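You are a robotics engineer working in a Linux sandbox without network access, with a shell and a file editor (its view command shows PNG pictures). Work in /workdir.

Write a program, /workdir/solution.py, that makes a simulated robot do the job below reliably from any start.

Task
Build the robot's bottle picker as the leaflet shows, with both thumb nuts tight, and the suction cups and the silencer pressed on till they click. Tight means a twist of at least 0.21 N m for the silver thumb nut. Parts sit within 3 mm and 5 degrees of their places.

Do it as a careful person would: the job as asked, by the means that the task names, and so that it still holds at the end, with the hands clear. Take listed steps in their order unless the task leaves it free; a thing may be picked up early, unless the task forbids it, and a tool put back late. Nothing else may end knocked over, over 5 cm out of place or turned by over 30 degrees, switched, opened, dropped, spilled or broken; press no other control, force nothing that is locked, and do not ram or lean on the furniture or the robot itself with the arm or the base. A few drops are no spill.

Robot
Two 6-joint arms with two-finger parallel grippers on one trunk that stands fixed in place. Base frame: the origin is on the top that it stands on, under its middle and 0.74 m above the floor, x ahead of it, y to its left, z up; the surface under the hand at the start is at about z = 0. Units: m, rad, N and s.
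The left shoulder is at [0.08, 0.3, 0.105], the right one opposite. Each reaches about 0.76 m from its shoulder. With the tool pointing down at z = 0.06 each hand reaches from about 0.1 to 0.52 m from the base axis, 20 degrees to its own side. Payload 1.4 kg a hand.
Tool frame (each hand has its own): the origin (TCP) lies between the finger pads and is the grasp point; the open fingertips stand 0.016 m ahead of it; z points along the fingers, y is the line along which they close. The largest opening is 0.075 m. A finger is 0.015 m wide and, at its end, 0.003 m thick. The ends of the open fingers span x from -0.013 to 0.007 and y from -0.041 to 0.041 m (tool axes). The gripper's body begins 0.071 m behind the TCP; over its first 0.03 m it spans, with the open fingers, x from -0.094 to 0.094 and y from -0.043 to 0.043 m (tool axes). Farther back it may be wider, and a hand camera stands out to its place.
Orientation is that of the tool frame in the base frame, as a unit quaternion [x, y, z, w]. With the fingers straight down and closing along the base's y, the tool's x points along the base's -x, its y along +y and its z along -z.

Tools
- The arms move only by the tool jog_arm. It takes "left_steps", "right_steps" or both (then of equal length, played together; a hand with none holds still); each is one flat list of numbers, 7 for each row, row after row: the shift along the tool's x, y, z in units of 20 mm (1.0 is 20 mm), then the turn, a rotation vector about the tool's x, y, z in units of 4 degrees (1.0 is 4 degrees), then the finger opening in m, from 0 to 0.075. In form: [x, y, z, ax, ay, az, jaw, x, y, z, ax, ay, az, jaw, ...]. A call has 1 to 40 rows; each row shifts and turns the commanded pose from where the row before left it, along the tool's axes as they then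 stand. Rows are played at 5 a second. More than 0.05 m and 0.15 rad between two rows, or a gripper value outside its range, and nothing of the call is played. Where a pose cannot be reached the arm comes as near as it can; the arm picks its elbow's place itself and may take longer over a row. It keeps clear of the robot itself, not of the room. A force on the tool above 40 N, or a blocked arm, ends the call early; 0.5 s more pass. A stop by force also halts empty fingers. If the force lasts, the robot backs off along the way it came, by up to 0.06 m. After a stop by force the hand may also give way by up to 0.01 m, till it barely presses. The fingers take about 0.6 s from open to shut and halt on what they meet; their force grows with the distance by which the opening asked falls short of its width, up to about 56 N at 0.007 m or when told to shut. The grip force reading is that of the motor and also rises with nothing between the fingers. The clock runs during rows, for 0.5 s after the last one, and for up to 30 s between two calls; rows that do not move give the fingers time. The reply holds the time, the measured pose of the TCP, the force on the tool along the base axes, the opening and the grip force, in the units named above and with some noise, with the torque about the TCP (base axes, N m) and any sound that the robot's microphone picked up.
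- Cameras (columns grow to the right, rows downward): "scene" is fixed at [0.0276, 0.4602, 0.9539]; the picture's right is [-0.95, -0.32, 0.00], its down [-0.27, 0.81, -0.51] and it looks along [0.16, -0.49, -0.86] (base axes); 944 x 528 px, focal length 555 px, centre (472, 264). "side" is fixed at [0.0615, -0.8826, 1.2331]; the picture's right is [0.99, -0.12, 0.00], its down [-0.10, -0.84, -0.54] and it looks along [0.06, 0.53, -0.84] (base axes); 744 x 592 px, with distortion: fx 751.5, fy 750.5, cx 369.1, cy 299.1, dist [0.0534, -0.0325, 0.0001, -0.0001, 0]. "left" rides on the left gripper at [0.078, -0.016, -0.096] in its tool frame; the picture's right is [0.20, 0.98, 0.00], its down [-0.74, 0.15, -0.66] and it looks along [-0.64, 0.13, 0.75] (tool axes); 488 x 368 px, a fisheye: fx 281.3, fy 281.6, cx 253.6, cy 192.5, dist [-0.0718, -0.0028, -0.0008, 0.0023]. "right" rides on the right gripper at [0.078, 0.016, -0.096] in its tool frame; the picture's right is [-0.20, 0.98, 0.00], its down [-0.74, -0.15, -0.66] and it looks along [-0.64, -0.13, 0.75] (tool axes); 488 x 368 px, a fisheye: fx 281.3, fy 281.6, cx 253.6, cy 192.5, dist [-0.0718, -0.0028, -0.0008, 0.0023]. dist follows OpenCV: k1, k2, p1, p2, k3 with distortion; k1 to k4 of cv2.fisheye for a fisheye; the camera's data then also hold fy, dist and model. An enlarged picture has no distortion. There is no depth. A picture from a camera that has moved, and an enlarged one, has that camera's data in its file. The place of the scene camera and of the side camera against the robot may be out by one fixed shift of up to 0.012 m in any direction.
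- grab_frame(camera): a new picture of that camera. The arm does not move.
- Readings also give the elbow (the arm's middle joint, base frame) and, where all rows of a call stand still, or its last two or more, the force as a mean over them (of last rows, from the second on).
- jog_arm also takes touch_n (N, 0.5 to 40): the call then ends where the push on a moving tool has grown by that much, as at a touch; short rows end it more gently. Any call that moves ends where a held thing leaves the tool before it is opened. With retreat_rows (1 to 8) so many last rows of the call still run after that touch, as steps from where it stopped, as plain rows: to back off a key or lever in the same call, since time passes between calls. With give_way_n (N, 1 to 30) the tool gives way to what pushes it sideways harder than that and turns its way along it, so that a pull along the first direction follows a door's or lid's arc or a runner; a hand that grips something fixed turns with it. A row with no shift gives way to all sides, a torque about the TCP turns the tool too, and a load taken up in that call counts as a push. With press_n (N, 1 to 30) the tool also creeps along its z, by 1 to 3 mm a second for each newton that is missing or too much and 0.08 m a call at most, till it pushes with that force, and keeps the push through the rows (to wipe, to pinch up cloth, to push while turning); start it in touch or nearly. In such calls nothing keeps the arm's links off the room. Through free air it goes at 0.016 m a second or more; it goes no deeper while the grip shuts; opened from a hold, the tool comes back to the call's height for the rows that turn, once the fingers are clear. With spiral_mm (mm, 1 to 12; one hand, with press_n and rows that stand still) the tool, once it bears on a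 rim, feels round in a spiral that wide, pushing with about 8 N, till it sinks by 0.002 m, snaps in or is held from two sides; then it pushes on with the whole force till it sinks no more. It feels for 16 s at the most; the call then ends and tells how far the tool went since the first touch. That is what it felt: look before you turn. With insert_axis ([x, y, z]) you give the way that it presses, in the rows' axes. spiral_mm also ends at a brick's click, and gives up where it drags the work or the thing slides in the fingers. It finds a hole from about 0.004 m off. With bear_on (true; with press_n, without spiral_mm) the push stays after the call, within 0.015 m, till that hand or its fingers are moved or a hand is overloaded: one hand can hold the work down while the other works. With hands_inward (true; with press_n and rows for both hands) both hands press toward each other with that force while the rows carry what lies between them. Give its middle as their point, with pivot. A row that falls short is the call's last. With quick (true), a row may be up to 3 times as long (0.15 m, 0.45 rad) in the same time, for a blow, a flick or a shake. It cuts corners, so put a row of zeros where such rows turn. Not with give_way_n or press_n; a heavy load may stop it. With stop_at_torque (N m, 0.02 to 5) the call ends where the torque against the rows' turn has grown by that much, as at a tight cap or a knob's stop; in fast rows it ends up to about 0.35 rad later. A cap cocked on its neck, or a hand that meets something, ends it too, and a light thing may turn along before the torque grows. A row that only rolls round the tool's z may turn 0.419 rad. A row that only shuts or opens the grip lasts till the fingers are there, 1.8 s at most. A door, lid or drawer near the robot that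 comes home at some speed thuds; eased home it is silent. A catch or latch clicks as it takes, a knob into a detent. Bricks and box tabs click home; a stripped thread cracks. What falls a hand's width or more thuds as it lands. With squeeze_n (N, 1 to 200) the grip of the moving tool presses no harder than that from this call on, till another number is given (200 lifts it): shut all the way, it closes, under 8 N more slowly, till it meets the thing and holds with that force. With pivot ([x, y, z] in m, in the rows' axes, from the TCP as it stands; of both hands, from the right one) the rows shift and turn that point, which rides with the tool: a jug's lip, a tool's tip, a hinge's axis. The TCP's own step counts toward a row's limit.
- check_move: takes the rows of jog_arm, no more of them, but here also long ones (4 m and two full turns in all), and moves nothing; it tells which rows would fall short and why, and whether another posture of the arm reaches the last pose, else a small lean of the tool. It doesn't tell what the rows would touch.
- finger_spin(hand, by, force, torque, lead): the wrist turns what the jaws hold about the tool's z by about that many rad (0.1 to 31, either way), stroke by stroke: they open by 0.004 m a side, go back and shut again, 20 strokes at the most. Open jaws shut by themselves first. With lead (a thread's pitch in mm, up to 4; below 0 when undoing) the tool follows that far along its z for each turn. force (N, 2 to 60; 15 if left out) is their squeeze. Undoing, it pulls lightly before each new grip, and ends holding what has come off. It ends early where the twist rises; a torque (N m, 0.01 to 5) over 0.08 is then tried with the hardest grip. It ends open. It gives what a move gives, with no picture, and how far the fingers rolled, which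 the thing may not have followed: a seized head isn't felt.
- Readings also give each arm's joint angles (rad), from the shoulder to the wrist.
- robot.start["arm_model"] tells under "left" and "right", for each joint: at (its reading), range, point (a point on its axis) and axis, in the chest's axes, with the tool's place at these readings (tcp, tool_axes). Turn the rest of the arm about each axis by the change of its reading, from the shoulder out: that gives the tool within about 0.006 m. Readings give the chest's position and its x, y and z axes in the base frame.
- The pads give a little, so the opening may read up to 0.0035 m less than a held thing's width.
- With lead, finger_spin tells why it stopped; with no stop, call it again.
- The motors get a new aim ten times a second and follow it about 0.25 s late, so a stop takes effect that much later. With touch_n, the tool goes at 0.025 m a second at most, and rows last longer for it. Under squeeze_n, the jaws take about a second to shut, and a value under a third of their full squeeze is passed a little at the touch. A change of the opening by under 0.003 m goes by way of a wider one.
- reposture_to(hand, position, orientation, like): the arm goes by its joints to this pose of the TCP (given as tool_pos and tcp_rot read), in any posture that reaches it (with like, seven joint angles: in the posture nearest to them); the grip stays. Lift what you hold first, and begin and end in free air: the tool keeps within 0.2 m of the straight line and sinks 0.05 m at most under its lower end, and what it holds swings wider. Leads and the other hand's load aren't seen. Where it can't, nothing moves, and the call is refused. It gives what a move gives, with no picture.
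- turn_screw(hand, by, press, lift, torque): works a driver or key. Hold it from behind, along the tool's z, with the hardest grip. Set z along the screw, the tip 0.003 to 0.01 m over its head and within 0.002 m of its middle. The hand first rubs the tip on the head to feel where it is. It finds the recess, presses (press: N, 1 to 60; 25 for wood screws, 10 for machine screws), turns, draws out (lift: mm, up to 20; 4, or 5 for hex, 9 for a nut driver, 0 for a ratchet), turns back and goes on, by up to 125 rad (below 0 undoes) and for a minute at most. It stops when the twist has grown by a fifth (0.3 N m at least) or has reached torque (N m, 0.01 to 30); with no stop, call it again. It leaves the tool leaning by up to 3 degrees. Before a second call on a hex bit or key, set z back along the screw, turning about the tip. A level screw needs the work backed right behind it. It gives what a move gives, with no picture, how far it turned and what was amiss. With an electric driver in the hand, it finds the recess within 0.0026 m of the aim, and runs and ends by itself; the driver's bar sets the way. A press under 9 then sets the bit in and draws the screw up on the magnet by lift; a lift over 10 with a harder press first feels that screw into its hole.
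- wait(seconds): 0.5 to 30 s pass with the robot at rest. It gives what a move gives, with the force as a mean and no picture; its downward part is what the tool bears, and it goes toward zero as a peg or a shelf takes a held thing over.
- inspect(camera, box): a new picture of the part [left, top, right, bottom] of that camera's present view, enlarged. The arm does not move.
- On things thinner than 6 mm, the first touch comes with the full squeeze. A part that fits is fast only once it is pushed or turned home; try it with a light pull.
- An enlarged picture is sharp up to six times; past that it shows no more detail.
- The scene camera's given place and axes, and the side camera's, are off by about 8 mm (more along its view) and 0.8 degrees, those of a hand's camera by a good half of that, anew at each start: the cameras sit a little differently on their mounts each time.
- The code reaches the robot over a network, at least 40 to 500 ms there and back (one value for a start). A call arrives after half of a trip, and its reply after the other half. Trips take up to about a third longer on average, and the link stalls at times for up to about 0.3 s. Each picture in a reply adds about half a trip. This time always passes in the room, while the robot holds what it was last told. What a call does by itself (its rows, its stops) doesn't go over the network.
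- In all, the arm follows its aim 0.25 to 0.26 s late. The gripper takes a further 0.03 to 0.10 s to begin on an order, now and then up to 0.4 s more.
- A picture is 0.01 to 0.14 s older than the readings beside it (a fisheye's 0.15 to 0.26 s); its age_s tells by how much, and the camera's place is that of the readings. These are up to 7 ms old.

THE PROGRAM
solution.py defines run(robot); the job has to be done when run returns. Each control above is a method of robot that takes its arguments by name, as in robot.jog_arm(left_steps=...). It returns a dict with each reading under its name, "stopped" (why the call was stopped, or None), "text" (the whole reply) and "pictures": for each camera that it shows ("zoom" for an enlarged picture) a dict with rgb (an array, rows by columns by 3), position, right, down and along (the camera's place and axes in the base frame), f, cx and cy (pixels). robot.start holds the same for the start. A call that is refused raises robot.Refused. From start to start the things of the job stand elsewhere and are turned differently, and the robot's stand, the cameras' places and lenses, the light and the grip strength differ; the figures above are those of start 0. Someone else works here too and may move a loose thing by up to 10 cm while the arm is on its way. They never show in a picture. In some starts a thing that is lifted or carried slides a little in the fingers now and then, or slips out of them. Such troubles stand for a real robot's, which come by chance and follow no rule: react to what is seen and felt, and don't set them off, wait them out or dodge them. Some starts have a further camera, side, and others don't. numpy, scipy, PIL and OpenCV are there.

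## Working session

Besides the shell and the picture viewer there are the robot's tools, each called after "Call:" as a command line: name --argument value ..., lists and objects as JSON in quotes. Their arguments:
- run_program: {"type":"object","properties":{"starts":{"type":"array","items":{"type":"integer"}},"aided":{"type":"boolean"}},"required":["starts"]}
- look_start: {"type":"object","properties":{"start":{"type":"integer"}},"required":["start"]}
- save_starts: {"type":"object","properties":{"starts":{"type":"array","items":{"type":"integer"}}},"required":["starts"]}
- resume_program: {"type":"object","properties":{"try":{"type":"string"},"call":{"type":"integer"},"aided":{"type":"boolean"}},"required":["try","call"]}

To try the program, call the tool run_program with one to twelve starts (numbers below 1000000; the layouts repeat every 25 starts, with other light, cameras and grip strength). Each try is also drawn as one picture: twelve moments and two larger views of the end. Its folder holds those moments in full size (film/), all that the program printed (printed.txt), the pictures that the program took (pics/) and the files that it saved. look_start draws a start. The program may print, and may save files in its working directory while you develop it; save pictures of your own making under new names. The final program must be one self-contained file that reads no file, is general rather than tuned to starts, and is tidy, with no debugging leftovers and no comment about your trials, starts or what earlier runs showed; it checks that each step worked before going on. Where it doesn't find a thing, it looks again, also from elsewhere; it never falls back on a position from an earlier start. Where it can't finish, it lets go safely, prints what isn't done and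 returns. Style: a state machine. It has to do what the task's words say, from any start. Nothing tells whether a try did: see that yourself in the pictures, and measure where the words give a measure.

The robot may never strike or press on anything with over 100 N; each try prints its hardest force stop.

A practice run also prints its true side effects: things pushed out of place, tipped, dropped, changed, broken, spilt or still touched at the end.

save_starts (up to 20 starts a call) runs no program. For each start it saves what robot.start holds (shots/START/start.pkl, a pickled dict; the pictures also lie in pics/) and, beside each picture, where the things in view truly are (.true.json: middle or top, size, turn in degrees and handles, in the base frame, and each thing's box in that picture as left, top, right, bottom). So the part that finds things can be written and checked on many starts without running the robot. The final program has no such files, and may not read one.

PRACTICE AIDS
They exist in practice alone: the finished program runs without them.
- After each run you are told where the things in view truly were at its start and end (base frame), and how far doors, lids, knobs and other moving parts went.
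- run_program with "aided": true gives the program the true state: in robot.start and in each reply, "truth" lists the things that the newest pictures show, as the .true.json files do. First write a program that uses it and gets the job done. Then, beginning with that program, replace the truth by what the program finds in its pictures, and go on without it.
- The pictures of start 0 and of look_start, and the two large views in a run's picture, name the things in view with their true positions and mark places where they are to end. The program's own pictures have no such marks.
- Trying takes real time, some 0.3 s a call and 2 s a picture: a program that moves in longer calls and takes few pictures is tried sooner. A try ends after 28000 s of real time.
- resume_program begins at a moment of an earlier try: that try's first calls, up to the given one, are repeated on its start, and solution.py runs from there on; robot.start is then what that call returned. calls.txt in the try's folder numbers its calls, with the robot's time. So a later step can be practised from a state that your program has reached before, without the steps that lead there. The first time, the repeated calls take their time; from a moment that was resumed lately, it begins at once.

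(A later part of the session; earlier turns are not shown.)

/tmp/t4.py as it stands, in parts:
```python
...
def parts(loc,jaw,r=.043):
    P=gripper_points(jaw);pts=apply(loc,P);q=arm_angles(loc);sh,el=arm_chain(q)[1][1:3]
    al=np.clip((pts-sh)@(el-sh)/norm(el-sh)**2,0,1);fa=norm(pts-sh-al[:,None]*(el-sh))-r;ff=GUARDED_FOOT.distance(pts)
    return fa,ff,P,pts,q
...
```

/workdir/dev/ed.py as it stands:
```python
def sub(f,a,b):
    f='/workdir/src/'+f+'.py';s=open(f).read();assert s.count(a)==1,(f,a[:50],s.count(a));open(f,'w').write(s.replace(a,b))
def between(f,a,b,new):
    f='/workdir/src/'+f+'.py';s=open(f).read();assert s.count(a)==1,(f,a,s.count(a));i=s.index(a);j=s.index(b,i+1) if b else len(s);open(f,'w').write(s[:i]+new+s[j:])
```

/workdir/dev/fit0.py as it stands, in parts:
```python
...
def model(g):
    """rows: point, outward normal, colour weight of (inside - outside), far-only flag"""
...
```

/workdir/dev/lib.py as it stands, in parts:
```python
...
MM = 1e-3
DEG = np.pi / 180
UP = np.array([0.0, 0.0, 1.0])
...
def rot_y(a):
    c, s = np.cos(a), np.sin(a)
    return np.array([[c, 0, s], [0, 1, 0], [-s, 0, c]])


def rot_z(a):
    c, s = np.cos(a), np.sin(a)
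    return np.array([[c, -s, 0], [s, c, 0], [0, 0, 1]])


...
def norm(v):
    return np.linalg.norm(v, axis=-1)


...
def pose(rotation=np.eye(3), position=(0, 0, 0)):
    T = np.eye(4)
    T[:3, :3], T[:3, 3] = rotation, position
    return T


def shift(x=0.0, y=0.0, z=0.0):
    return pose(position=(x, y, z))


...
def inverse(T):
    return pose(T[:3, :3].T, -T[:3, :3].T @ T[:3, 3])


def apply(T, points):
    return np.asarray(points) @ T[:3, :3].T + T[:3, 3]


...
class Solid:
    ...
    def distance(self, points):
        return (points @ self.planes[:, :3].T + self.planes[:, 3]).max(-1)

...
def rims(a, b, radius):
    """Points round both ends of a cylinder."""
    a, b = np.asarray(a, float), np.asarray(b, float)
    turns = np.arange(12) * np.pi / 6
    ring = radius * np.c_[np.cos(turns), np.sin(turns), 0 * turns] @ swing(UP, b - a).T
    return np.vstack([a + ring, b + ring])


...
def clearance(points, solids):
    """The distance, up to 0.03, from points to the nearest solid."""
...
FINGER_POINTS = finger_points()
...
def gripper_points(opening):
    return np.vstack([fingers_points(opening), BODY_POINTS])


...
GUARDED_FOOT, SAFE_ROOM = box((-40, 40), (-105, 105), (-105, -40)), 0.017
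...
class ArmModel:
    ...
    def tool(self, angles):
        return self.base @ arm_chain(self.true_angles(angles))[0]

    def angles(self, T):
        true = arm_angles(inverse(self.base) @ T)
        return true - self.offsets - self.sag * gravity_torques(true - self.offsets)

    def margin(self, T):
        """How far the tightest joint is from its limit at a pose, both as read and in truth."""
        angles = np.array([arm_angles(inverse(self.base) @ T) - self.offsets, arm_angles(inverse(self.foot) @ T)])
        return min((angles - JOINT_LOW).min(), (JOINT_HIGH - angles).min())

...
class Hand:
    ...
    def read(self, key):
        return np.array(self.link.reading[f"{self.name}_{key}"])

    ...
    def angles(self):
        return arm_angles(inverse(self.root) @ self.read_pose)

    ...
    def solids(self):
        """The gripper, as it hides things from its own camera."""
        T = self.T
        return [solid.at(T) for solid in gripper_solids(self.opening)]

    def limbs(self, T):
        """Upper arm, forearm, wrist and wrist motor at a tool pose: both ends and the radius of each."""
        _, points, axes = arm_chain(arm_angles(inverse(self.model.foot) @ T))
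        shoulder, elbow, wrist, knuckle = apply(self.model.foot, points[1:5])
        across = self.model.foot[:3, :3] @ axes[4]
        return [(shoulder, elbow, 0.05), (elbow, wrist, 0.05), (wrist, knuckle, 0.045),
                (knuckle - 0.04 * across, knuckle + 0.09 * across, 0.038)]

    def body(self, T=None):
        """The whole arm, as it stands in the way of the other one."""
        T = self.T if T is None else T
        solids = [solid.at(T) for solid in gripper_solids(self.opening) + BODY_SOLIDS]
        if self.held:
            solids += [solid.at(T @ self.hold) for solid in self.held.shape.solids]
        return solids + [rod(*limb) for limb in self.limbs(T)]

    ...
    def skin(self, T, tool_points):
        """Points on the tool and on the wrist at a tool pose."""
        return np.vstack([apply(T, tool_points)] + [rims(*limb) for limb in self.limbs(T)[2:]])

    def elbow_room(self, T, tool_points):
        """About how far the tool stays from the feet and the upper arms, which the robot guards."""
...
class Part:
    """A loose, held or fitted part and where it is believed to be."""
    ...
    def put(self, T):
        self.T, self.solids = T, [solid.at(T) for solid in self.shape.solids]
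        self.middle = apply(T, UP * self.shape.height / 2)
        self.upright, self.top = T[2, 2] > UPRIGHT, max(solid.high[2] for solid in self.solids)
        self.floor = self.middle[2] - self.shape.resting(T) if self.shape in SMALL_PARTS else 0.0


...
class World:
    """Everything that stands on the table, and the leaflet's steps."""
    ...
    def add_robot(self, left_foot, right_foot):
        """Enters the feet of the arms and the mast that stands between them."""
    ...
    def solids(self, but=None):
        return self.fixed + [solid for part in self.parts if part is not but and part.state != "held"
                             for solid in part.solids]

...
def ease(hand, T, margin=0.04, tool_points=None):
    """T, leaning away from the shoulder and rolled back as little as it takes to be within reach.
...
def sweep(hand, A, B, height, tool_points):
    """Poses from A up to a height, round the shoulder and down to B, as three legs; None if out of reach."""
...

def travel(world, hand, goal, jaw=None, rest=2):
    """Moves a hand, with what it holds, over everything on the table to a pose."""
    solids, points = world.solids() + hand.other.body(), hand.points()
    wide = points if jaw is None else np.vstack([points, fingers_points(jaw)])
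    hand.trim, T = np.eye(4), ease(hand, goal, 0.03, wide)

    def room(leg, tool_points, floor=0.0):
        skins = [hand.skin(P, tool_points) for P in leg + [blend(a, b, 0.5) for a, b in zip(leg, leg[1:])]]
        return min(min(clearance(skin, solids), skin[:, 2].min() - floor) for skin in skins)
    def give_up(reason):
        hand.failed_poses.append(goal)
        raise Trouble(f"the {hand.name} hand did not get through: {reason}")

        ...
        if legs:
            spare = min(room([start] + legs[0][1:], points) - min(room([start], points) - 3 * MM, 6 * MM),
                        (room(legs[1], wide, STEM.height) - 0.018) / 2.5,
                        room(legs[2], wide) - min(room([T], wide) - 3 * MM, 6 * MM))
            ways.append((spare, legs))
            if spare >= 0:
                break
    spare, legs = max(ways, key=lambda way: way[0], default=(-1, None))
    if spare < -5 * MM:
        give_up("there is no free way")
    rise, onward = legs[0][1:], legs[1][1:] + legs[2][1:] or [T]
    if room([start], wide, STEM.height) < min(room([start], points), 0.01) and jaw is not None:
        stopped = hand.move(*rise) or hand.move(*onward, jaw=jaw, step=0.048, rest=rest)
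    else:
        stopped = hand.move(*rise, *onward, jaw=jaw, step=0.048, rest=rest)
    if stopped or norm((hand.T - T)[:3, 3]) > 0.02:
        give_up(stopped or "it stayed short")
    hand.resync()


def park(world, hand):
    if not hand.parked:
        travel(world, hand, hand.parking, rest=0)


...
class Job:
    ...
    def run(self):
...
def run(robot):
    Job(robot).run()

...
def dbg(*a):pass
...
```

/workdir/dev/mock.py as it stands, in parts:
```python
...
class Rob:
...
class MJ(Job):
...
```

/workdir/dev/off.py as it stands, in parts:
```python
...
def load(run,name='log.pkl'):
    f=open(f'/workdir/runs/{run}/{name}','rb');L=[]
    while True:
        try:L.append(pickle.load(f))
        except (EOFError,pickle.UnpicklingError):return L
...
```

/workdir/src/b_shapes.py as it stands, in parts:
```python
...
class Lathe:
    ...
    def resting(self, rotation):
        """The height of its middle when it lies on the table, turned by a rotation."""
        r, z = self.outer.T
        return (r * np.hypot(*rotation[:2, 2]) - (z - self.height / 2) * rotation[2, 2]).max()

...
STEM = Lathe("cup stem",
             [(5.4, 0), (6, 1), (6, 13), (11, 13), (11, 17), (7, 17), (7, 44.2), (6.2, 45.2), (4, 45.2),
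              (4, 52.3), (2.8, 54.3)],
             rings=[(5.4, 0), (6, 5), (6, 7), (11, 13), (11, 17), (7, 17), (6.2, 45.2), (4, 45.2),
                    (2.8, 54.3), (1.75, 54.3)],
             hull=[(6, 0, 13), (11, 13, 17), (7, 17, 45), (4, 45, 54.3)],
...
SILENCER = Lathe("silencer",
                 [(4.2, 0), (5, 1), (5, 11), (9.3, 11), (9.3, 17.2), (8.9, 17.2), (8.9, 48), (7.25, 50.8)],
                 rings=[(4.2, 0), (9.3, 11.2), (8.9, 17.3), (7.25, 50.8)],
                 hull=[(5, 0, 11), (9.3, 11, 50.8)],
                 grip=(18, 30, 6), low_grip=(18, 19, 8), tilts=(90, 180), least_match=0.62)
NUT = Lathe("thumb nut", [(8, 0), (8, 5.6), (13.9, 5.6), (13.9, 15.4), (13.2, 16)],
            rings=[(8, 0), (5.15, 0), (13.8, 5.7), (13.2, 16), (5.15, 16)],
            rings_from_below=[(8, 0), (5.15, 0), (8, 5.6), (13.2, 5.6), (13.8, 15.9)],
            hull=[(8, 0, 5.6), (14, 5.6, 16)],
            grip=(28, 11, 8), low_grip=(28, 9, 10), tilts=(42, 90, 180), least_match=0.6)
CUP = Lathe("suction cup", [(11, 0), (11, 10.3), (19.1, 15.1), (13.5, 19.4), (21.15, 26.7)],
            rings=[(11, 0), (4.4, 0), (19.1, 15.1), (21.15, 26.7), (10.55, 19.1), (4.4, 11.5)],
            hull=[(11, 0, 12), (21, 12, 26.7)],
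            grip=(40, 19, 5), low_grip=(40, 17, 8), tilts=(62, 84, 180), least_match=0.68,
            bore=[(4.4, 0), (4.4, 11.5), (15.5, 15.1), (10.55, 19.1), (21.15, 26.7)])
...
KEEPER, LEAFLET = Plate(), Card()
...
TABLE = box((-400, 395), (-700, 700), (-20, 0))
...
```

```bash
cd /workdir && ls dev exp && cat dev/mock.py
```

```text
dev:
acc.py
base0.py
build.py
cam0.py
cmd.py
crop.py
devlog.py
ed.py
fit0.py
fixed_T.pkl
guardev.py
idev.py
lathe0.py
lib.py
mock.py
mock2.sh
mont.py
multi.py
near.py
off.py
old
replay.py
seatev.py
seg.sh
show.py
slipev.py
spots.py
states.sh
stuck.py
sv.py
t1.py
t10.py
t11.py
t12.py
t13.py
t14.py
t15.py
t16.py
t17.py
t18.py
t19.py
t2.py
t20.py
t21.py
t22.py
t3.py
t4.py
t5.py
t6.py
t7.py
t8.py
t9.py
tr.py
zlog.py

exp:
common.py
drops.py
e1.py
e2.py
e3.py
e4.py
e5.py
e6.py
guard.py
guard2.py
multi.py
pop.py
sync.py
"""kinematic mock: planner and state logic on saved or random layouts. mock.py [-v] start..."""
from off import *
import lib,collections,traceback
SH={'cup stem':STEM,'suction cup':CUP,'silver thumb nut':NUT,'exhaust silencer':SILENCER}
LEAF={0:(152,35,0),1:(172,10,-35),2:(160,-42,85),3:(172,-7,-38),4:(163,-31,-33),5:(105,-60,0),6:(178,-3,5),7:(171,-59,27),8:(178,-21,16),9:(156,-40,15),10:(164,21,-28),11:(153,28,115)}
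class Rob:
    class Refused(Exception):pass
    def __init__(s,start):s.start=start;s.r={k:v for k,v in start.items() if k!='pictures'};s.r['text']='';s.r['stopped']=None;s.n=0
    def reposture_to(s,**k):return s.r
    def check_move(s,**k):return {'text':'all rows fine'}
    def jog_arm(s,**k):
        s.n+=1;r=s.r=dict(s.r)
        for h in('left','right'):
            if h+'_steps' in k:
                T=pose(Rotation.from_quat(r[h+'_tcp_rot']).as_matrix(),r[h+'_tool_pos']);rows=np.reshape(k[h+'_steps'],(-1,7))
                for x in rows:
                    assert norm(x[:3])*.02<=.05 and norm(x[3:6])*4*DEG<=.15;T=T@twist(np.r_[x[3:6]*4*DEG,x[:3]*.02])
                r[h+'_tcp_rot']=Rotation.from_matrix(T[:3,:3]).as_quat();r[h+'_tool_pos']=T[:3,3];r['t']+=len(rows)*.2+.8
                if x[6]>0: r[h+'_width']=x[6]
        return r
def layout(st):
    s=pickle.load(open(f'/workdir/shots/{st%12}/start.pkl','rb'));tr={}
    for f in glob.glob(f'/workdir/shots/{st%12}/pics/*.true.json'):
        j=json.load(open(f));j=j if isinstance(j,list) else j.get('things',j)
        for t in j: tr[(t['name'],tuple(t['centre']))]=t
    B=inverse(cell_truth(list(tr.values())));P=[];rng=np.random.default_rng(st)
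    if st>=12: B=B@shift(*rng.uniform(-.025,.025,2),0)
    w=World();x,y,a=LEAF[st%12];L=pose(rot_z(a*MM),(x*MM,y*MM,0));w.leaflet.put(L);w.add_robot(*[B@shift(.06,y,0) for y in(.3,-.3)])
    for t in tr.values():
        if t['name'] in SH:
            sh=SH[t['name']];c=apply(inverse(cell_truth(list(tr.values()))),t['centre']);tilt=t['tilt']*DEG*(t['tilt']>8)
            for k in range(200):
                if st>=12: tilt=rng.choice(sh.tilts)*(rng.random()<.15);c=c+np.r_[rng.normal(0,.012,2),0]
                R=rot_z(rng.uniform(0,7))@rot_y(tilt);T=pose(R,(*c[:2],sh.resting(R) if st>=12 or k>100 else c[2]))@shift(z=-sh.height/2)
                if clearance(apply(T,sh.points),w.solids())>(-.001 if st<12 else .003):break
            w.parts.append(Part(sh,T));P.append((sh,T))
    return s,B,L,P
def random_layout(st):
    s=pickle.load(open('/workdir/shots/0/start.pkl','rb'));rng=np.random.default_rng(st)
    B=inverse(shift(rng.choice([.335]*6+[.285]),rng.choice([-.25,-.25,-.2,-.15,-.15,-.15,-.05,-.05,-.05,.05,.15,.25]),0))
    w=World();L=pose(rot_z(rng.uniform(-.1,.1)),(rng.choice([rng.uniform(.1,.18),.17,.16]),rng.uniform(-.06,.06),0));w.leaflet.put(L);w.add_robot(*[B@shift(.06,y,0) for y in(.3,-.3)]);P=[]
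    feet=[GUARDED_FOOT.at(B@shift(.06,y,.105)) for y in(.3,-.3)]
    for sh,n in SMALL_PARTS.items():
        for k in range(n):
            tilt=(sh.tilts[0]*(sh is STEM and rng.random()<.12)) if st<2000 else rng.choice(sh.tilts)*(rng.random()<.3)
            while True:
                c=np.array([rng.uniform(-.3,.24),rng.uniform(*{STEM:(-.15,.48),CUP:(-.5,0)}.get(sh,(-.45,.45))),0])
                r=min(norm(c-apply(B,(.06,y,0))) for y in(.3,-.3));R=rot_z(rng.uniform(0,7))@rot_y(tilt);T=pose(R,(*c[:2],sh.resting(R)))@shift(z=-sh.height/2);pts=apply(T,sh.points)
                if .112<r<.55 and norm(c-B[:3,3])>.1 and c[0]-B[0,3]>0 and clearance(pts,w.solids())>.004 and clearance(pts,w.leaflet.solids+feet)>.02 and min(so.distance(pts*(1,1,0)+.02*UP).min() for so in w.solids())>.002 and all(norm((c-apply(T2,UP*s2.height/2))[:2])-sh.radius-s2.radius>.022 for s2,T2 in P):break
            w.parts.append(Part(sh,T));P.append((sh,T))
    return s,B,L,P
class MJ(Job):
    def find_fixture(s):
        s.world.leaflet.put(s.L);s.hands=l,r=[Hand(s.link,n,s.B) for n in('left','right')];l.other,r.other=r,l;s.world.add_robot(*[h.model.foot for h in s.hands])
        for h in s.hands:h.model.sightings=[0]*6
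        for sh,T in s.P:s.world.parts.append(Part(sh,T))
        return 'choose'
    def search(s):
        for p in s.gone:
            print('   STUCK',p.shape.name,(p.middle*1e3).round(),'tilt',round(np.arccos(np.clip(p.T[2,2],-1,1))/DEG),'yaw',round(np.arctan2(p.T[1,2],p.T[0,2])/DEG),'r',[round(float(norm((p.T-h.model.base)[:2,3])),2) for h in s.hands],'grasps',[len(list(grasps(s.world,h,p,True))) for h in s.hands],'gap',round(clearance(apply(p.T,p.shape.points),s.world.solids())*1e3))
            site=s.world.open_sites()[0];site.part=p;p.put(site.T);p.state='fitted';s.world.parts.append(p)
        return 'choose' 
    def forget(s,*p):s.gone=p;Job.forget(s,*p)
    def screw(s):s.site.fast=True;s.let_go(s.site.T);return 'check'
lib.sight=lambda *a:None;lib.measure_hold=lambda *a:True;lib.locate_part=lambda v,sh,T,*a:(T,None);lib.match=lambda *a:1
_co=lib.close_on
def co(hand,part,P,grip):hand.link.robot.r[hand.name+'_width']=grip.width-.0015;_co(hand,part,P,grip)
lib.close_on=co;lib.look_at=lambda *a:True;lib.press_on=lambda h,m:setattr(h.link,'clicked',True);lib.look_at_site=lambda w,h,site,p:site.T.copy()
_li=lib.lower_into
lib.lower_into=lambda h,s:s.shape is NUT or _li(h,s)
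class V:T=np.eye(4)
Hand.look=lambda *a:V();lib.sight=Hand.look
if __name__=='__main__':
  for st in [int(a) for a in sys.argv[1:] if a!='-v']:
    s,B,L,P=(layout if st<100 else random_layout)(st);r=Rob(s);j=MJ(r);j.B,j.L,j.P=B,L,P;C=collections.Counter();t=time.time();leans=[]
    def d(*a):
        if a[0]=='STATE':
            C[a[1]]+=1
            if a[1]=='align' and slant(j.hand.hold)>.1:leans.append(j.hand.held.shape.name[-3:]+str(round(slant(j.hand.hold)/DEG)))
        if '-v' in sys.argv and a[0] in('STATE','grasp'):print(*a)
    lib.dbg=d;lib.print=lambda t:('built' in t or 'as it lies' in t) or print(t[:150])
    try:j.run()
    except Exception:print(traceback.format_exc(-2)[-400:])
    print(st,'calls',r.n,'t %d cpu %d'%(r.r['t'],time.time()-t),{k:v for k,v in C.items() if k in('set_down','hand_over','recover','lay_down')},leans,flush=True)
```

View /workdir/runs/030_start5209/film.png

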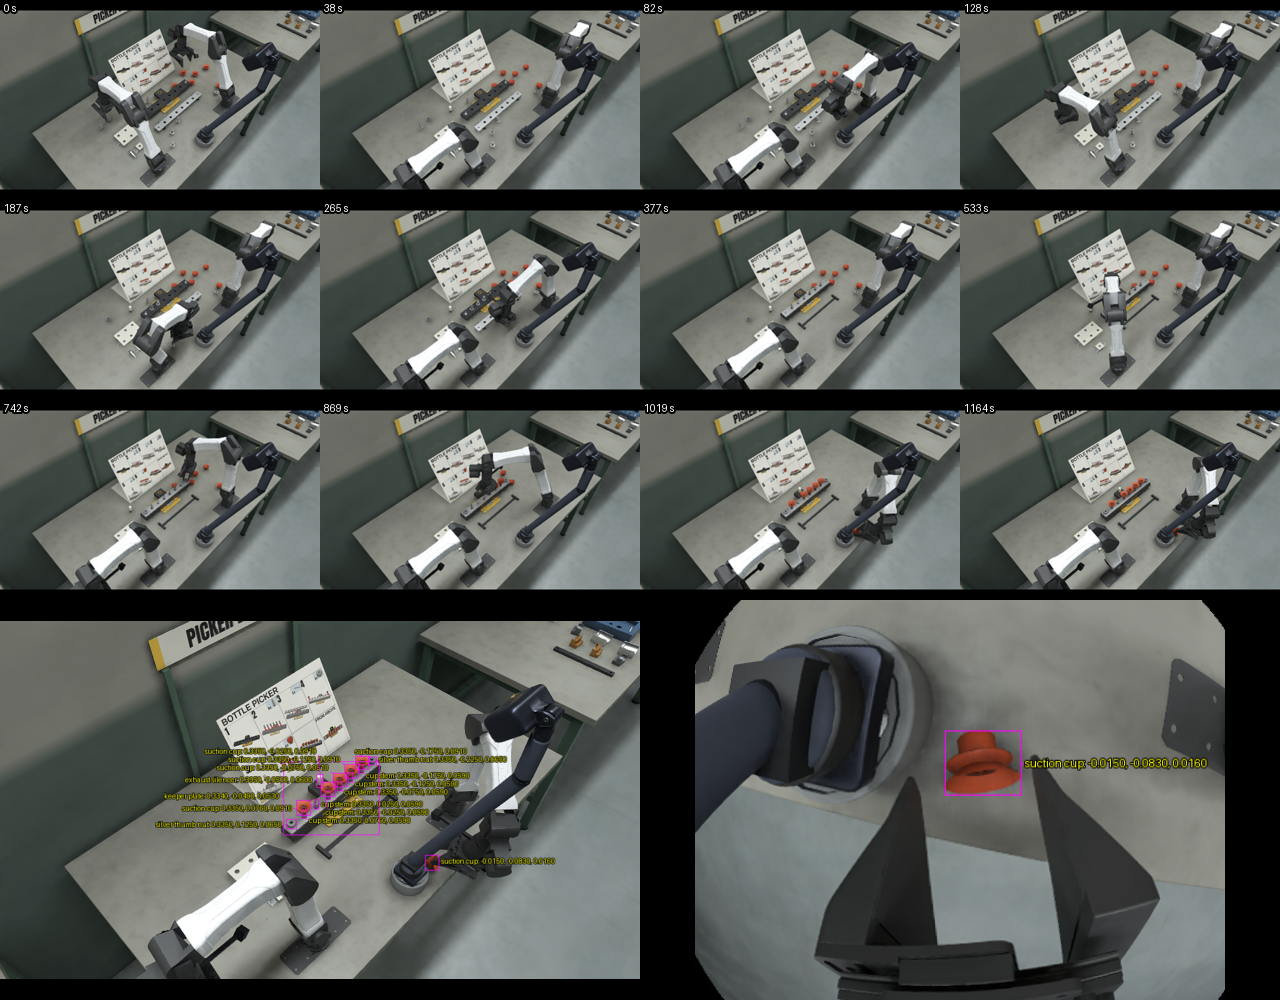

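```bash
cd /workdir && cat dev/stuck.py | head -30; cat > dev/single.py <<'E'
"""single.py first last [zone]: one dropped part anywhere in reach, everything before it fitted"""
from mock import *
def case(st,zone,verbose=False):
    s=pickle.load(open('/workdir/shots/0/start.pkl','rb'));rng=np.random.default_rng(st)
    B=inverse(shift(rng.choice([.335]*6+[.285]),rng.choice([-.25,-.2,-.15,-.05,-.05,.05,.15,.25]),0))
    w=World();L=pose(rot_z(rng.uniform(-.1,.1)),(rng.choice([rng.uniform(.1,.18),.17,.16]),rng.uniform(-.06,.06),0));w.leaflet.put(L);w.add_robot(*[B@shift(.06,y,0) for y in(.3,-.3)])
    sh=[STEM,CUP,NUT,SILENCER,CUP,STEM][rng.integers(6)];ks=[k for k,x in enumerate(w.sites) if x.shape is sh];free=rng.choice(ks)
    def fill(w):
        w.sites=w.sites[:ks[-1]+1]
        for k,x in enumerate(w.sites):
            if k!=free:
                p=w.keeper if x.shape is KEEPER else Part(x.shape,x.T);p.put(x.T);p.state='fitted';x.part=p
                if p is not w.keeper:w.parts.append(p)
    fill(w);tilt=rng.choice(np.r_[sh.tilts,sh.tilts[0],0][:4 if sh is STEM else 9]) if sh is not STEM else sh.tilts[0]
    while True:
        c=apply(B,(rng.uniform(-.05,.7),rng.uniform(-.9,.9),0)) if zone=='all' else apply(B,(rng.uniform(-.06,.16),rng.uniform(-.45,.45),0))
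        r=min(norm(c-apply(B,(.06,y,0))) for y in(.3,-.3));R=rot_z(rng.uniform(0,7))@rot_y(tilt);T=pose(R,(*c[:2],sh.resting(R)))@shift(z=-sh.height/2)
        if r<.6 and TABLE.distance(c-.01*UP)<-.009 and clearance(apply(T,sh.points),w.solids())>0:break
    class J(MJ):
        def find_fixture(s):
            MJ.find_fixture(s);fill(s.world);s.world.missing=lambda:[] if len(s.world.parts)==len(w.parts)+1 else [sh];s.hand=s.hands[0]
            for h in s.hands:park(s.world,h)
            return 'choose'
        def search(s):return 'finish'
    rob=Rob(s);j=J(rob);j.B,j.L,j.P=B,L,[(sh,T)];log=[];lib.print=log.append;t=time.time()
    lib.dbg=lambda *a:verbose and a[0] in('STATE','grasp','TROUBLE') and print(*a)
    j.run();ok='built' in log[-1] and all(h.parked for h in j.hands)
    return ok,f"{st} {'ok  ' if ok else 'FAIL'} {sh.name[-4:]} base {(apply(inverse(B),c)[:2]*1e3).round()} cell {(c[:2]*1e3).round()} r {r:.2f} tilt {tilt/DEG:.0f} gap {clearance(apply(T,sh.points),w.solids())*1e3:.0f} cpu {time.time()-t:.0f} parked {[int(h.parked) for h in j.hands]} {dict(collections.Counter(l.split(':')[0]+' '+l[-14:] for l in log[:-1]))}",len(log)>1
if __name__=='__main__':
    a,b,zone=int(sys.argv[1]),int(sys.argv[2]),sys.argv[3];n=0
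    for st in range(a,b):
        ok,text,tr=case(st,zone,'-v' in sys.argv);n+=ok
        if tr or not ok:print(text,flush=True)
    print(zone,n,'of',b-a)
E
cd dev && (OMP_NUM_THREADS=1 timeout 560 python3 single.py 0 100 back > /tmp/s_back.txt 2>&1 & OMP_NUM_THREADS=1 timeout 560 python3 single.py 0 100 all > /tmp/s_all.txt 2>&1; wait); cut -c1-250 /tmp/s_back.txt /tmp/s_all.txt
```

```text
"""share of dropped parts near the fixture that no hand can take. stuck.py KIND from to"""
from mock import *
def dense(sh):
    z=np.linspace(0,sh.height,28);r=np.interp(z,sh.outer[:,1],sh.outer[:,0]);a=np.arange(16)*np.pi/8
    rz=np.vstack([np.c_[r,z],sh.outer]);return np.array([(r*np.cos(t),r*np.sin(t),z) for r,z in rz for t in a])
def case(sh,st):
    s,B,L,P=layout(st%12);r=Rob(s);j=MJ(r);j.B,j.L,j.P=B,L,P;j.find_fixture();w=j.world;rng=np.random.default_rng(st)
    first=[k for k,x in enumerate(w.sites) if x.shape is sh];n=first[0]+rng.integers(len(first));order=w.sites[:first[0]]+[w.sites[k] for k in (first[::-1] if sh is STEM else first)]
    for site in order[:n]:
        p=w.loose([site.shape])[0];p.put(site.T);p.state='fitted';site.part=p
    p=w.loose([sh])[0];so=w.solids(p);D=dense(sh)
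    while True:
        c=np.array([rng.uniform(-.16,.17),rng.uniform(-.22,.3 if sh is STEM else .2)]);R=rot_z(rng.uniform(0,7))@rot_y(sh.tilts[0] if sh in(STEM,SILENCER) and rng.random()<.85 else rng.choice([0,*sh.tilts]))
        T=pose(R,(*c,sh.resting(R)))@shift(z=-sh.height/2)
        if clearance(apply(T,D),so)<0 or c[0]>.12 and abs(c[1])>.18:continue
        d=R[:,1]*rng.choice([-1,1])*.002
        for k in range(rng.integers(30)):
            if clearance(apply(shift(*d)@T,D),so)<0:break
            T=shift(*d)@T
        break
    p.put(T)
    for h in j.hands:park(w,h)
    return j,p
if __name__=='__main__':
    sh={'s':STEM,'c':CUP,'n':NUT,'l':SILENCER}[sys.argv[1]];bad=0;lib.print=lambda t:None
    ks=range(int(sys.argv[2]),int(sys.argv[3])) if sys.argv[2]!='-' else [int(a) for a in sys.argv[3:]]
    for st in ks:
        j,p=case(sh,st);T=p.T;m=p.middle;t=time.time();why=''
        g=next_grasp(j.world,j.hands,[p],None)
        if g:
3 ok   ncer base [-35. -98.] cell [-370.  152.] r 0.22 tilt 180 gap 30 cpu 32 parked [1, 1] {'fetch is no free way': 5, 'hand_over is no free way': 3}
16 FAIL  nut base [132. 319.] cell [-203.  369.] r 0.07 tilt 42 gap 16 cpu 4 parked [1, 1] {'choose nut as it lies': 1}
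31 FAIL  nut base [ -49. -291.] cell [-384. -541.] r 0.11 tilt 42 gap 30 cpu 75 parked [1, 0] {'set_down is no free way': 13, 'lay_down is no free way': 12, 'fetch is no free way': 1}
44 FAIL stem base [ -24. -146.] cell [-359.  104.] r 0.18 tilt 98 gap 30 cpu 174 parked [1, 0] {'hand_over is no free way': 3, 'lay_down is no free way': 3, 'fetch is no free way': 22, 'choose tem as it lies': 1}
46 FAIL ncer base [105. 342.] cell [-230.   92.] r 0.06 tilt 0 gap 2 cpu 4 parked [1, 1] {'choose cer as it lies': 1}
47 ok   stem base [-16. 322.] cell [-351.  272.] r 0.08 tilt 98 gap 9 cpu 12 parked [1, 1] {'fetch is no free way': 1}
55 ok    cup base [  48. -145.] cell [-237. -295.] r 0.16 tilt 62 gap 29 cpu 9 parked [1, 1] {'align is no free way': 2, 'set_down is no free way': 1, 'lay_down is no free way': 3}
85 FAIL  nut base [123. 295.] cell [-212.  545.] r 0.06 tilt 42 gap 4 cpu 4 parked [1, 1] {'choose nut as it lies': 1}
all 99 of 100
```

```bash
cd /workdir/dev && cat > t23.py <<'E'
from single import *
_t=lib.travel
class Stop(BaseException):pass
cnt=[0]
def tv(world,hand,goal,jaw=None,rest=2):
    try:return _t(world,hand,goal,jaw,rest)
    except Trouble:
        solids,points=world.solids()+hand.other.body(),hand.points();T=ease(hand,goal,.03,points);A=hand.goal
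        def room(leg):return [int(1e3*clearance(hand.skin(P,points),solids)) for P in leg]
        print(hand.name,'A',hand.model.angles(A),A[:3,3],'B',T is not None and hand.model.angles(T),'room',room([A,goal]),'elbow',hand.elbow_room(A,points),hand.elbow_room(goal,points))
        for h in(.09,.15,.21,.27):
            legs=T is not None and sweep(hand,A,T,h,points);print('  ',h,legs and [room(l) for l in legs])
        cnt[0]+=1
        if cnt[0]>=2:raise Stop
        raise
lib.travel=tv
for st in sys.argv[1:]:
    cnt[0]=0;print(st)
    try:print(case(int(st),'back')[1])
    except Stop:pass
E
python3 t23.py 3 31 44 55 47 | cut -c1-220
```

```text
3
left A [ 1.45  0.12  0.01 -0.15  0.    0.  ] [-0.24  0.81  0.15] B [-1.89  0.64 -0.44 -0.22  0.   -0.98] room [30, 4] elbow 0.03 0.03
   0.09 [[30], [30, 30, 30, 30, 30, 30, 30, 30, 30, 30, 30, 30, 30, 30, 30, 30, 30, 30, 30, 30, 30, 30, 30, 30, 30, 30, 30, 30, 30, 30, 30, 25, 11, 6, 3], [3, 4]]
   0.15 [[30], [30, 30, 30, 30, 30, 30, 30, 30, 30, 30, 30, 30, 30, 30, 30, 30, 30, 30, 30, 30, 30, 30, 30, 30, 30, 30, 30, 30, 30, 30, 30, 30, 29, 11, -3], [-3, 0, 2, 4]]
   0.21 [[30, 30, 30, 30], [30, 30, 30, 30, 30, 30, 30, 30, 30, 30, 30, 30, 30, 30, 30, 30, 30, 30, 30, 30, 30, 30, 30, 30, 30, 30, 30, 30, 30, 30, 30, 30, 28, 8, -14], [-14, -8, -5, -2, 2, 4]]
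   0.27 [[30, 30, 30, 30, 30, 30], [30, 30, 30, 30, 30, 30, 30, 30, 30, 30, 30, 30, 30, 30, 30, 30, 30, 30, 30, 30, 30, 30, 30, 30, 30, 30, 30, 30, 30, 30, 30, 30, 27, 6, -20], [-20, -19, -15, -12, -5, -3, 0, 2, 4]]
right A [-1.45  0.12  0.01 -0.15 -0.    0.  ] [-0.24 -0.31  0.15] B [ 2.2  -0.13  0.54 -0.42 -0.    1.21] room [30, 2] elbow 0.03 0.03
   0.09 [[30], [30, 30, 30, 30, 30, 30, 30, 30, 30, 30, 30, 30, 30, 30, 25, 24, 22, 20, 19, 17, 16, 22, 24, 30, 30, 30, 30, 30, 30, 30, 30, 27, 9, -11, -30, -29, -31, -29, 0], [0, 2]]
   0.15 [[30], [30, 30, 30, 30, 30, 30, 30, 30, 30, 30, 30, 30, 30, 30, 30, 30, 30, 30, 30, 30, 30, 30, 30, 30, 30, 30, 30, 30, 30, 30, 30, 30, 23, 3, -19, -32, -25, -31, -15], [-15, -10, -4, 2]]
   0.21 [[30, 30, 30, 30], [30, 30, 30, 30, 30, 30, 30, 30, 30, 30, 30, 30, 30, 30, 30, 30, 30, 30, 30, 30, 30, 30, 30, 30, 30, 30, 30, 30, 30, 30, 30, 30, 30, 28, 7, -5, 1, 6, 15], [15, -8, -16, -11, -5, 2]]
   0.27 [[30, 30, 30, 30, 30, 30], [30, 30, 30, 30, 30, 30, 30, 30, 30, 30, 30, 30, 30, 30, 30, 30, 30, 30, 30, 30, 30, 30, 30, 30, 30, 30, 30, 30, 30, 30, 30, 30, 30, 30, 30, 29, 27, 28, 26], [26, 24, 22, 2, -14, -15, -
31
right A [ 2.31 -0.24  1.   -0.41  0.18 -1.28] [-0.38 -0.54  0.02] B [ 1.13 -0.26  0.99 -1.43  0.23  1.18] room [22, 30] elbow 0.004053108695410208 0.03
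   0.09 [[30, 30, 30, 30], [30, 30, 30, 30, 30, 22, -4, -21, -19, -26, -28, -33, -28, -21, -13, 10, 30, 30, 30], [30, 30, 30, 30]]
   0.15 [[30, 30, 30, 30, 30, 30], [30, 30, 30, 30, 30, 6, -21, -26, -26, -25, -31, -27, -16, 3, 21, 30, 30, 30, 30], [30, 30, 30, 30, 30, 30]]
   0.21 None
   0.27 None
right A [ 2.31 -0.24  1.   -0.41  0.18 -1.28] [-0.38 -0.54  0.02] B [ 1.02 -0.22  0.94 -1.31  0.45  1.5 ] room [22, 30] elbow 0.004053108695410083 0.03
   0.09 [[30, 30, 30, 30], [30, 30, 30, 30, 30, 22, 0, -10, -19, -31, -32, -32, -28, -20, -12, 13, 30, 30, 30], [30, 30, 30, 30]]
   0.15 [[30, 30, 30, 30, 30, 30], [30, 30, 30, 30, 29, 6, -17, -19, -17, -31, -29, -31, -19, 1, 24, 30, 30, 30, 30], [30, 30, 30, 30, 30, 30]]
   0.21 None
   0.27 None
44
right A [ 2.05 -0.34  0.94 -0.85 -0.11 -0.43] [-0.36  0.11  0.02] B [ 0.74  0.27  0.07 -0.57  0.76 -1.87] room [6, 30] elbow -0.0023358855980512433 0.03
   0.09 [[-18, -11, -5, 3], [3, 2, -8, -7, 4, 6, 4, 3, 1, 6, 5, 5, 18, 30, 30, 30, 30, 30, 30, 30, 30, 30, 30], [30]]
   0.15 [[-18, -11, -2, 7, 13, 17], [17, 8, 0, 7, 15, 21, 14, 12, 9, 13, 13, 13, 26, 30, 30, 30, 30, 30, 30, 30, 30, 30, 30], [30]]
   0.21 [[-18, -11, -5, 3, 12, 14, 19, 21, 23], [23, 12, 11, 22, 30, 30, 26, 23, 25, 25, 26, 28, 30, 30, 30, 30, 30, 30, 30, 30, 30, 30, 30], [30, 30, 30]]
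   0.27 [[-18, -11, -5, 7, 13, 16, 20, 22, 30, 30, 30], [30, 30, 30, 30, 30, 30, 30, 30, 30, 30, 30, 30, 30, 30, 30, 30, 30, 30, 30, 30, 30, 30, 30], [30, 30, 30, 30, 30]]
right A [ 2.05 -0.34  0.94 -0.85 -0.11 -0.43] [-0.36  0.11  0.02] B [ 0.74  0.27  0.07 -0.57  0.76 -1.87] room [6, 30] elbow -0.0023358855980512155 0.03
   0.09 [[-18, -11, -5, 3], [3, 2, -8, -7, 4, 6, 4, 3, 1, 6, 5, 5, 18, 30, 30, 30, 30, 30, 30, 30, 30, 30, 30], [30]]
   0.15 [[-18, -11, -2, 7, 13, 17], [17, 8, 0, 7, 15, 21, 14, 12, 9, 13, 13, 13, 26, 30, 30, 30, 30, 30, 30, 30, 30, 30, 30], [30]]
   0.21 [[-18, -11, -5, 3, 12, 14, 19, 21, 23], [23, 12, 11, 22, 30, 30, 26, 23, 25, 25, 26, 28, 30, 30, 30, 30, 30, 30, 30, 30, 30, 30, 30], [30, 30, 30]]
   0.27 [[-18, -11, -5, 7, 13, 16, 20, 22, 30, 30, 30], [30, 30, 30, 30, 30, 30, 30, 30, 30, 30, 30, 30, 30, 30, 30, 30, 30, 30, 30, 30, 30, 30, 30], [30, 30, 30, 30, 30]]
55
right A [ 1.84 -0.66  1.08 -0.76 -0.3  -0.72] [-0.24 -0.3   0.02] B [ 1.37  0.6  -0.31 -0.47 -0.63  1.82] room [5, 6] elbow -0.0028029141753528122 0.03
   0.09 [[-25, -12, 24, 30], [30, 30, 19, 1, -8, -6, -7, -12, -9, -4, 5, 18, 30, 30, 30, 27, 16, 5, 6], [6]]
   0.15 [[-25, -12, 29, 30, 30, 30], [30, 30, 30, 16, 7, 9, 7, 1, 2, 8, 16, 27, 30, 30, 30, 30, 27, 21, 22], [22, 16, 6]]
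   0.21 [[-25, -12, 29, 30, 30, 30, 30, 30], [30, 30, 30, 30, 25, 26, 24, 19, 20, 23, 30, 30, 30, 30, 30, 30, 30, 30, 30], [30, 30, 30, 20, 6]]
   0.27 [[-25, -12, 29, 30, 30, 30, 30, 30, 30, 30, 30], [30, 30, 30, 30, 30, 30, 30, 30, 30, 30, 30, 30, 30, 30, 30, 30, 30, 30, 30], [30, 30, 30, 30, 30, 20, 6]]
right A [ 1.84 -0.66  1.08 -0.76 -0.3  -0.72] [-0.24 -0.3   0.02] B [ 1.37  0.6  -0.31 -0.47 -0.63  1.82] room [5, 6] elbow -0.0028029141753528886 0.03
   0.09 [[-25, -12, 24, 30], [30, 30, 19, 1, -8, -6, -7, -12, -9, -4, 5, 18, 30, 30, 30, 27, 16, 5, 6], [6]]
   0.15 [[-25, -12, 29, 30, 30, 30], [30, 30, 30, 16, 7, 9, 7, 1, 2, 8, 16, 27, 30, 30, 30, 30, 27, 21, 22], [22, 16, 6]]
   0.21 [[-25, -12, 29, 30, 30, 30, 30, 30], [30, 30, 30, 30, 25, 26, 24, 19, 20, 23, 30, 30, 30, 30, 30, 30, 30, 30, 30], [30, 30, 30, 20, 6]]
   0.27 [[-25, -12, 29, 30, 30, 30, 30, 30, 30, 30, 30], [30, 30, 30, 30, 30, 30, 30, 30, 30, 30, 30, 30, 30, 30, 30, 30, 30, 30, 30], [30, 30, 30, 30, 30, 20, 6]]
47
right A [-1.45  0.12  0.01 -0.15 -0.   -0.  ] [-0.24 -0.61  0.15] B [ 1.94  1.14 -0.92 -0.76 -0.58  1.84] room [30, -6] elbow 0.03 -0.002101827651938115
   0.09 None
   0.15 None
   0.21 None
   0.27 None
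47 ok   stem base [-16. 322.] cell [-351.  272.] r 0.08 tilt 98 gap 9 cpu 11 parked [1, 1] {'fetch is no free way': 1}
```

```bash
cd /workdir && python3 - <<'E'
exec(open('/workdir/dev/ed.py').read())
sub('e_world','''def travel(world, hand, goal, jaw=None, rest=2):''','''def detour(hand, A, B, solids, tool_points):
    """Poses that wind from A to B where no sweep is free, found by growing a tree from each end; or None."""
    levers, random = np.array([0.3, 0.3, 0.3, 0.24, 0.17, 0.1]), np.random.default_rng(len(hand.failed_poses))

    def gaps(point):
        T = hand.model.tool(point / levers)
        skin = hand.skin(T, tool_points)
        return clearance(skin, solids), skin[:, 2].min(), hand.elbow_room(T, tool_points), 0.2 * hand.model.margin(T)

    def advance(start, aim):
        """The free part of a straight way. The gaps may be as small as at an end only close to that end."""
        for point in np.linspace(start, aim, int(norm(aim - start) / 0.007) + 2)[1:]:
            needed = (at_ends - MM + norm(ends - point)[:, None] * (0.15, 0.25, 0.25, 0.1)).min(0)
            if (gaps(point) < np.minimum(needed, (0.015, STEM.height, SAFE_ROOM, 0.008))).any():
                return
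            yield point

    def grow(tree, aim):
        way = tree[norm(np.array([way[-1] for way in tree]) - aim).argmin()]
        for point in advance(way[-1], aim):
            tree.append(way := way + [point])
        return way

    ends = np.array([hand.model.angles(T) for T in (A, B)]) * levers
    at_ends, trees = np.array([gaps(end) for end in ends]), [[[end]] for end in ends]
    for turn in range(1200):
        order = (-1) ** turn
        tree, other = trees[::order]
        out = grow(tree, tree[int(len(tree) * random.random() ** 2)][-1] + random.normal(0, 0.025, 6))
        back = grow(other, out[-1])
        if norm(out[-1] - back[-1]) < MM:
            way = (out + back[::-1])[::order]
            for _ in range(60):
                a, b = np.sort(random.choice(len(way), 2, replace=False))
                short = way[:a + 1] + list(advance(way[a], way[b]))
                way = short + way[b + 1:] if norm(short[-1] - way[b]) < MM else way
            return [hand.model.tool(point / levers) for point in way[::2]] + [B]
    return None


def travel(world, hand, goal, jaw=None, rest=2):''')
sub('e_world','''    if spare < -5 * MM:
        give_up("there is no free way")
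    rise, onward = legs[0][1:], legs[1][1:] + legs[2][1:] or [T]
''','''    if spare >= -5 * MM:
        rise, onward = legs[0][1:], legs[1][1:] + legs[2][1:] or [T]
    elif T is not None and room([T], wide) > -2 * MM and (way := detour(hand, start, T, solids, wide)):
        dbg("detour", len(way), hand.model.angles(start), hand.model.angles(T))
        rise, onward = way[1:len(way) // 2], way[len(way) // 2:]
    else:
        give_up("there is no free way")
''')
s=open('dev/single.py').read()
s=s.replace("lib.dbg=lambda *a:verbose and a[0] in('STATE','grasp','TROUBLE') and print(*a)","lib.dbg=lambda *a:(a[0]=='detour' and log.append('detour: %d'%a[1])) or verbose and a[0] in('STATE','grasp','TROUBLE','detour') and print(*a)")
s=s.replace("for st in range(a,b):","for st in [int(x) for x in sys.argv[4:] if x!='-v'] or range(a,b):")
open('dev/single.py','w').write(s)
E
python3 dev/build.py lib; cd dev; (OMP_NUM_THREADS=1 timeout 500 python3 single.py 0 2 back 3 31 47 -v > /tmp/a.txt 2>&1 & OMP_NUM_THREADS=1 timeout 500 python3 single.py 0 2 back 44 55 -v > /tmp/b.txt 2>&1; wait); grep -v STATE /tmp/a.txt /tmp/b.txt | cut -c1-250 | head -70
```

```text
/tmp/a.txt:grasp left 3.135658647280842 [-369.99  152.11   25.4 ] [-1.89  0.65 -0.3  -0.37  0.   -0.98]
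/tmp/a.txt:detour 78 [ 1.45  0.12  0.01 -0.15  0.    0.  ] [-1.89  0.64 -0.44 -0.22  0.   -0.98]
/tmp/a.txt:3 ok   ncer base [-35. -98.] cell [-370.  152.] r 0.22 tilt 180 gap 30 cpu 7 parked [1, 1] {'detour detour: 78': 1}
/tmp/a.txt:grasp right 7.667683582377096 [-383.73 -541.12   11.3 ] [ 2.31 -0.24  1.   -0.41  0.18 -1.28]
/tmp/a.txt:TROUBLE the right hand did not get through: there is no free way 
/tmp/a.txt:TROUBLE the right hand did not get through: there is no free way 
/tmp/a.txt:TROUBLE the right hand did not get through: there is no free way 
/tmp/a.txt:TROUBLE the right hand did not get through: there is no free way 
/tmp/a.txt:TROUBLE the right hand did not get through: there is no free way 
/tmp/a.txt:detour 48 [ 2.31 -0.24  1.   -0.41  0.18 -1.28] [ 0.98  0.23  0.28 -0.52 -0.04  1.38]
/tmp/a.txt:grasp left 2.2752175900164993 [ -60.11 -320.17    2.65] [-1.04  0.58 -0.09 -0.73 -0.15 -0.6 ]
/tmp/a.txt:grasp left 1.1457345749603287 [-120.01 -239.93    8.  ] [-1.08  0.44  0.12 -0.58 -0.    0.03]
/tmp/a.txt:31 ok    nut base [ -49. -291.] cell [-384. -541.] r 0.11 tilt 42 gap 30 cpu 49 parked [1, 1] {'set_down is no free way': 3, 'lay_down is no free way': 2, 'detour detour: 48': 1}
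/tmp/a.txt:grasp right 9.212150694089416 [-350.93  271.98    9.48] [ 1.9   1.16 -0.88 -0.74 -0.54  1.9 ]
/tmp/a.txt:TROUBLE the right hand did not get through: there is no free way 
/tmp/a.txt:grasp left 12.013827413892615 [-350.93  271.98    9.48] [ 2.31  0.18  0.83 -0.35  0.12 -0.55]
/tmp/a.txt:grasp right 3.2784521700100755 [-200.04   20.21    1.43] [ 1.36  0.59 -0.07 -0.53  0.   -0.11]
/tmp/a.txt:47 ok   stem base [-16. 322.] cell [-351.  272.] r 0.08 tilt 98 gap 9 cpu 16 parked [1, 1] {'fetch is no free way': 1}
/tmp/a.txt:back 3 of 2
/tmp/b.txt:grasp right 5.61162205125213 [-359.13  104.17    9.48] [ 2.05 -0.34  0.94 -0.85 -0.11 -0.43]
/tmp/b.txt:detour 50 [ 2.05 -0.34  0.94 -0.85 -0.11 -0.43] [ 0.74  0.27  0.07 -0.57  0.76 -1.87]
/tmp/b.txt:grasp left 1.606308768513053 [-200.02  240.1    27.15] [-1.09  0.39  0.19 -0.47 -0.23  1.07]
/tmp/b.txt:44 ok   stem base [ -24. -146.] cell [-359.  104.] r 0.18 tilt 98 gap 30 cpu 6 parked [1, 1] {'detour detour: 50': 1}
/tmp/b.txt:grasp right 6.413894777628942 [-236.96 -295.45   16.04] [ 1.84 -0.66  1.08 -0.76 -0.3  -0.72]
/tmp/b.txt:detour 55 [ 1.84 -0.66  1.08 -0.76 -0.3  -0.72] [ 1.37  0.6  -0.31 -0.47 -0.63  1.82]
/tmp/b.txt:55 ok    cup base [  48. -145.] cell [-237. -295.] r 0.16 tilt 62 gap 29 cpu 3 parked [1, 1] {'detour detour: 55': 1}
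/tmp/b.txt:back 2 of 2
```

```bash
cd /workdir; python3 - <<'E'
import sys;sys.path.insert(0,'/workdir/dev')
from lib import *
print(len(gripper_points(.03)),len(FINGER_POINTS))
E
```

```text
646 146
```

```bash
cd /workdir && python3 - <<'E'
exec(open('/workdir/dev/ed.py').read())
sub('d_hand','''        """Points on the tool and on the wrist at a tool pose."""
        return np.vstack([apply(T, tool_points)] + [rims(*limb) for limb in self.limbs(T)[2:]])
''','''        """Points on the tool and the wrist at a tool pose, and on a forearm that points back, towards the mast."""
        _, (elbow, wrist, _), *limbs = self.limbs(T)
        if wrist[0] < elbow[0]:
            limbs += [(a, b, 0.04) for a, b in np.linspace(elbow, wrist, 8).reshape(4, 2, 3)]
        return np.vstack([apply(T, tool_points)] + [rims(*limb) for limb in limbs])
''')
E
python3 dev/build.py lib; cd dev; (OMP_NUM_THREADS=1 timeout 570 python3 single.py 0 100 back > /tmp/a.txt 2>&1 & OMP_NUM_THREADS=1 timeout 570 python3 single.py 100 200 back > /tmp/b.txt 2>&1; wait); cat /tmp/a.txt /tmp/b.txt | cut -c1-250 | head -70
```

```text
3 ok   ncer base [-35. -98.] cell [-370.  152.] r 0.22 tilt 180 gap 30 cpu 9 parked [1, 1] {'detour detour: 81': 1, 'detour detour: 58': 1}
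7 ok    cup base [-59. 289.] cell [-344.  239.] r 0.12 tilt 0 gap 30 cpu 29 parked [1, 1] {'align is no free way': 2, 'set_down is no free way': 1}
16 FAIL  nut base [132. 319.] cell [-203.  369.] r 0.07 tilt 42 gap 16 cpu 4 parked [1, 1] {'choose nut as it lies': 1}
23 ok   stem base [ -16. -254.] cell [-351. -304.] r 0.09 tilt 98 gap 21 cpu 16 parked [1, 1] {'hand_over is no free way': 1, 'detour detour: 46': 1}
31 ok    nut base [ -49. -291.] cell [-384. -541.] r 0.11 tilt 42 gap 30 cpu 55 parked [1, 1] {'set_down is no free way': 3, 'lay_down is no free way': 2, 'detour detour: 48': 1}
44 ok   stem base [ -24. -146.] cell [-359.  104.] r 0.18 tilt 98 gap 30 cpu 7 parked [1, 1] {'detour detour: 50': 1}
46 FAIL ncer base [105. 342.] cell [-230.   92.] r 0.06 tilt 0 gap 2 cpu 4 parked [1, 1] {'choose cer as it lies': 1}
55 ok    cup base [  48. -145.] cell [-237. -295.] r 0.16 tilt 62 gap 29 cpu 4 parked [1, 1] {'detour detour: 55': 1}
62 FAIL  cup base [ -8. 294.] cell [-343.  344.] r 0.07 tilt 0 gap 0 cpu 4 parked [1, 1] {'choose cup as it lies': 1}
66 FAIL ncer base [-37. -56.] cell [-322. -306.] r 0.26 tilt 0 gap 5 cpu 74 parked [1, 1] {'fetch is no free way': 1, 'detour detour: 103': 1, 'set_down is no free way': 3, 'lay_down is no free way': 3, 'choose cer as it lies': 1}
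68 ok   ncer base [ -21. -303.] cell [-356. -253.] r 0.08 tilt 90 gap 18 cpu 21 parked [1, 1] {'hand_over is no free way': 1, 'detour detour: 55': 1}
82 ok   stem base [ -11. -175.] cell [-346. -425.] r 0.14 tilt 98 gap 24 cpu 34 parked [1, 1] {'hand_over is no free way': 3}
85 ok    nut base [ -9. 147.] cell [-344.  397.] r 0.17 tilt 42 gap 30 cpu 9 parked [1, 1] {'detour detour: 92': 1}
91 FAIL  cup base [  3. 354.] cell [-332.  504.] r 0.08 tilt 0 gap 7 cpu 4 parked [1, 1] {'choose cup as it lies': 1}
103 ok   stem base [  4. 145.] cell [-331.  295.] r 0.16 tilt 98 gap 25 cpu 11 parked [1, 1] {'detour detour: 61': 1}
106 ok    nut base [-48. 122.] cell [-383. -128.] r 0.21 tilt 42 gap 30 cpu 6 parked [1, 1] {'detour detour: 47': 1}
110 FAIL ncer base [-45. 182.] cell [-380.  -68.] r 0.16 tilt 90 gap 30 cpu 219 parked [1, 1] {'hand_over is no free way': 14, 'lay_down is no free way': 12}
124 ok    cup base [-21.  80.] cell [-306.  -70.] r 0.23 tilt 0 gap 10 cpu 4 parked [1, 1] {'fetch is no free way': 1}
125 ok    cup base [-34.  99.] cell [-369.  -51.] r 0.22 tilt 62 gap 30 cpu 70 parked [1, 1] {'fetch is no free way': 1, 'detour detour: 99': 1, 'hand_over is no free way': 3, 'lay_down is no free way': 2, 'detour detour: 47': 1}
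126 ok   stem base [-32. 252.] cell [-367.  502.] r 0.10 tilt 98 gap 29 cpu 52 parked [1, 1] {'fetch is no free way': 4}
141 ok    cup base [  25. -185.] cell [-310. -235.] r 0.12 tilt 62 gap 1 cpu 33 parked [1, 1] {'fetch is no free way': 2, 'detour detour: 78': 1, 'detour detour: 31': 1}
```

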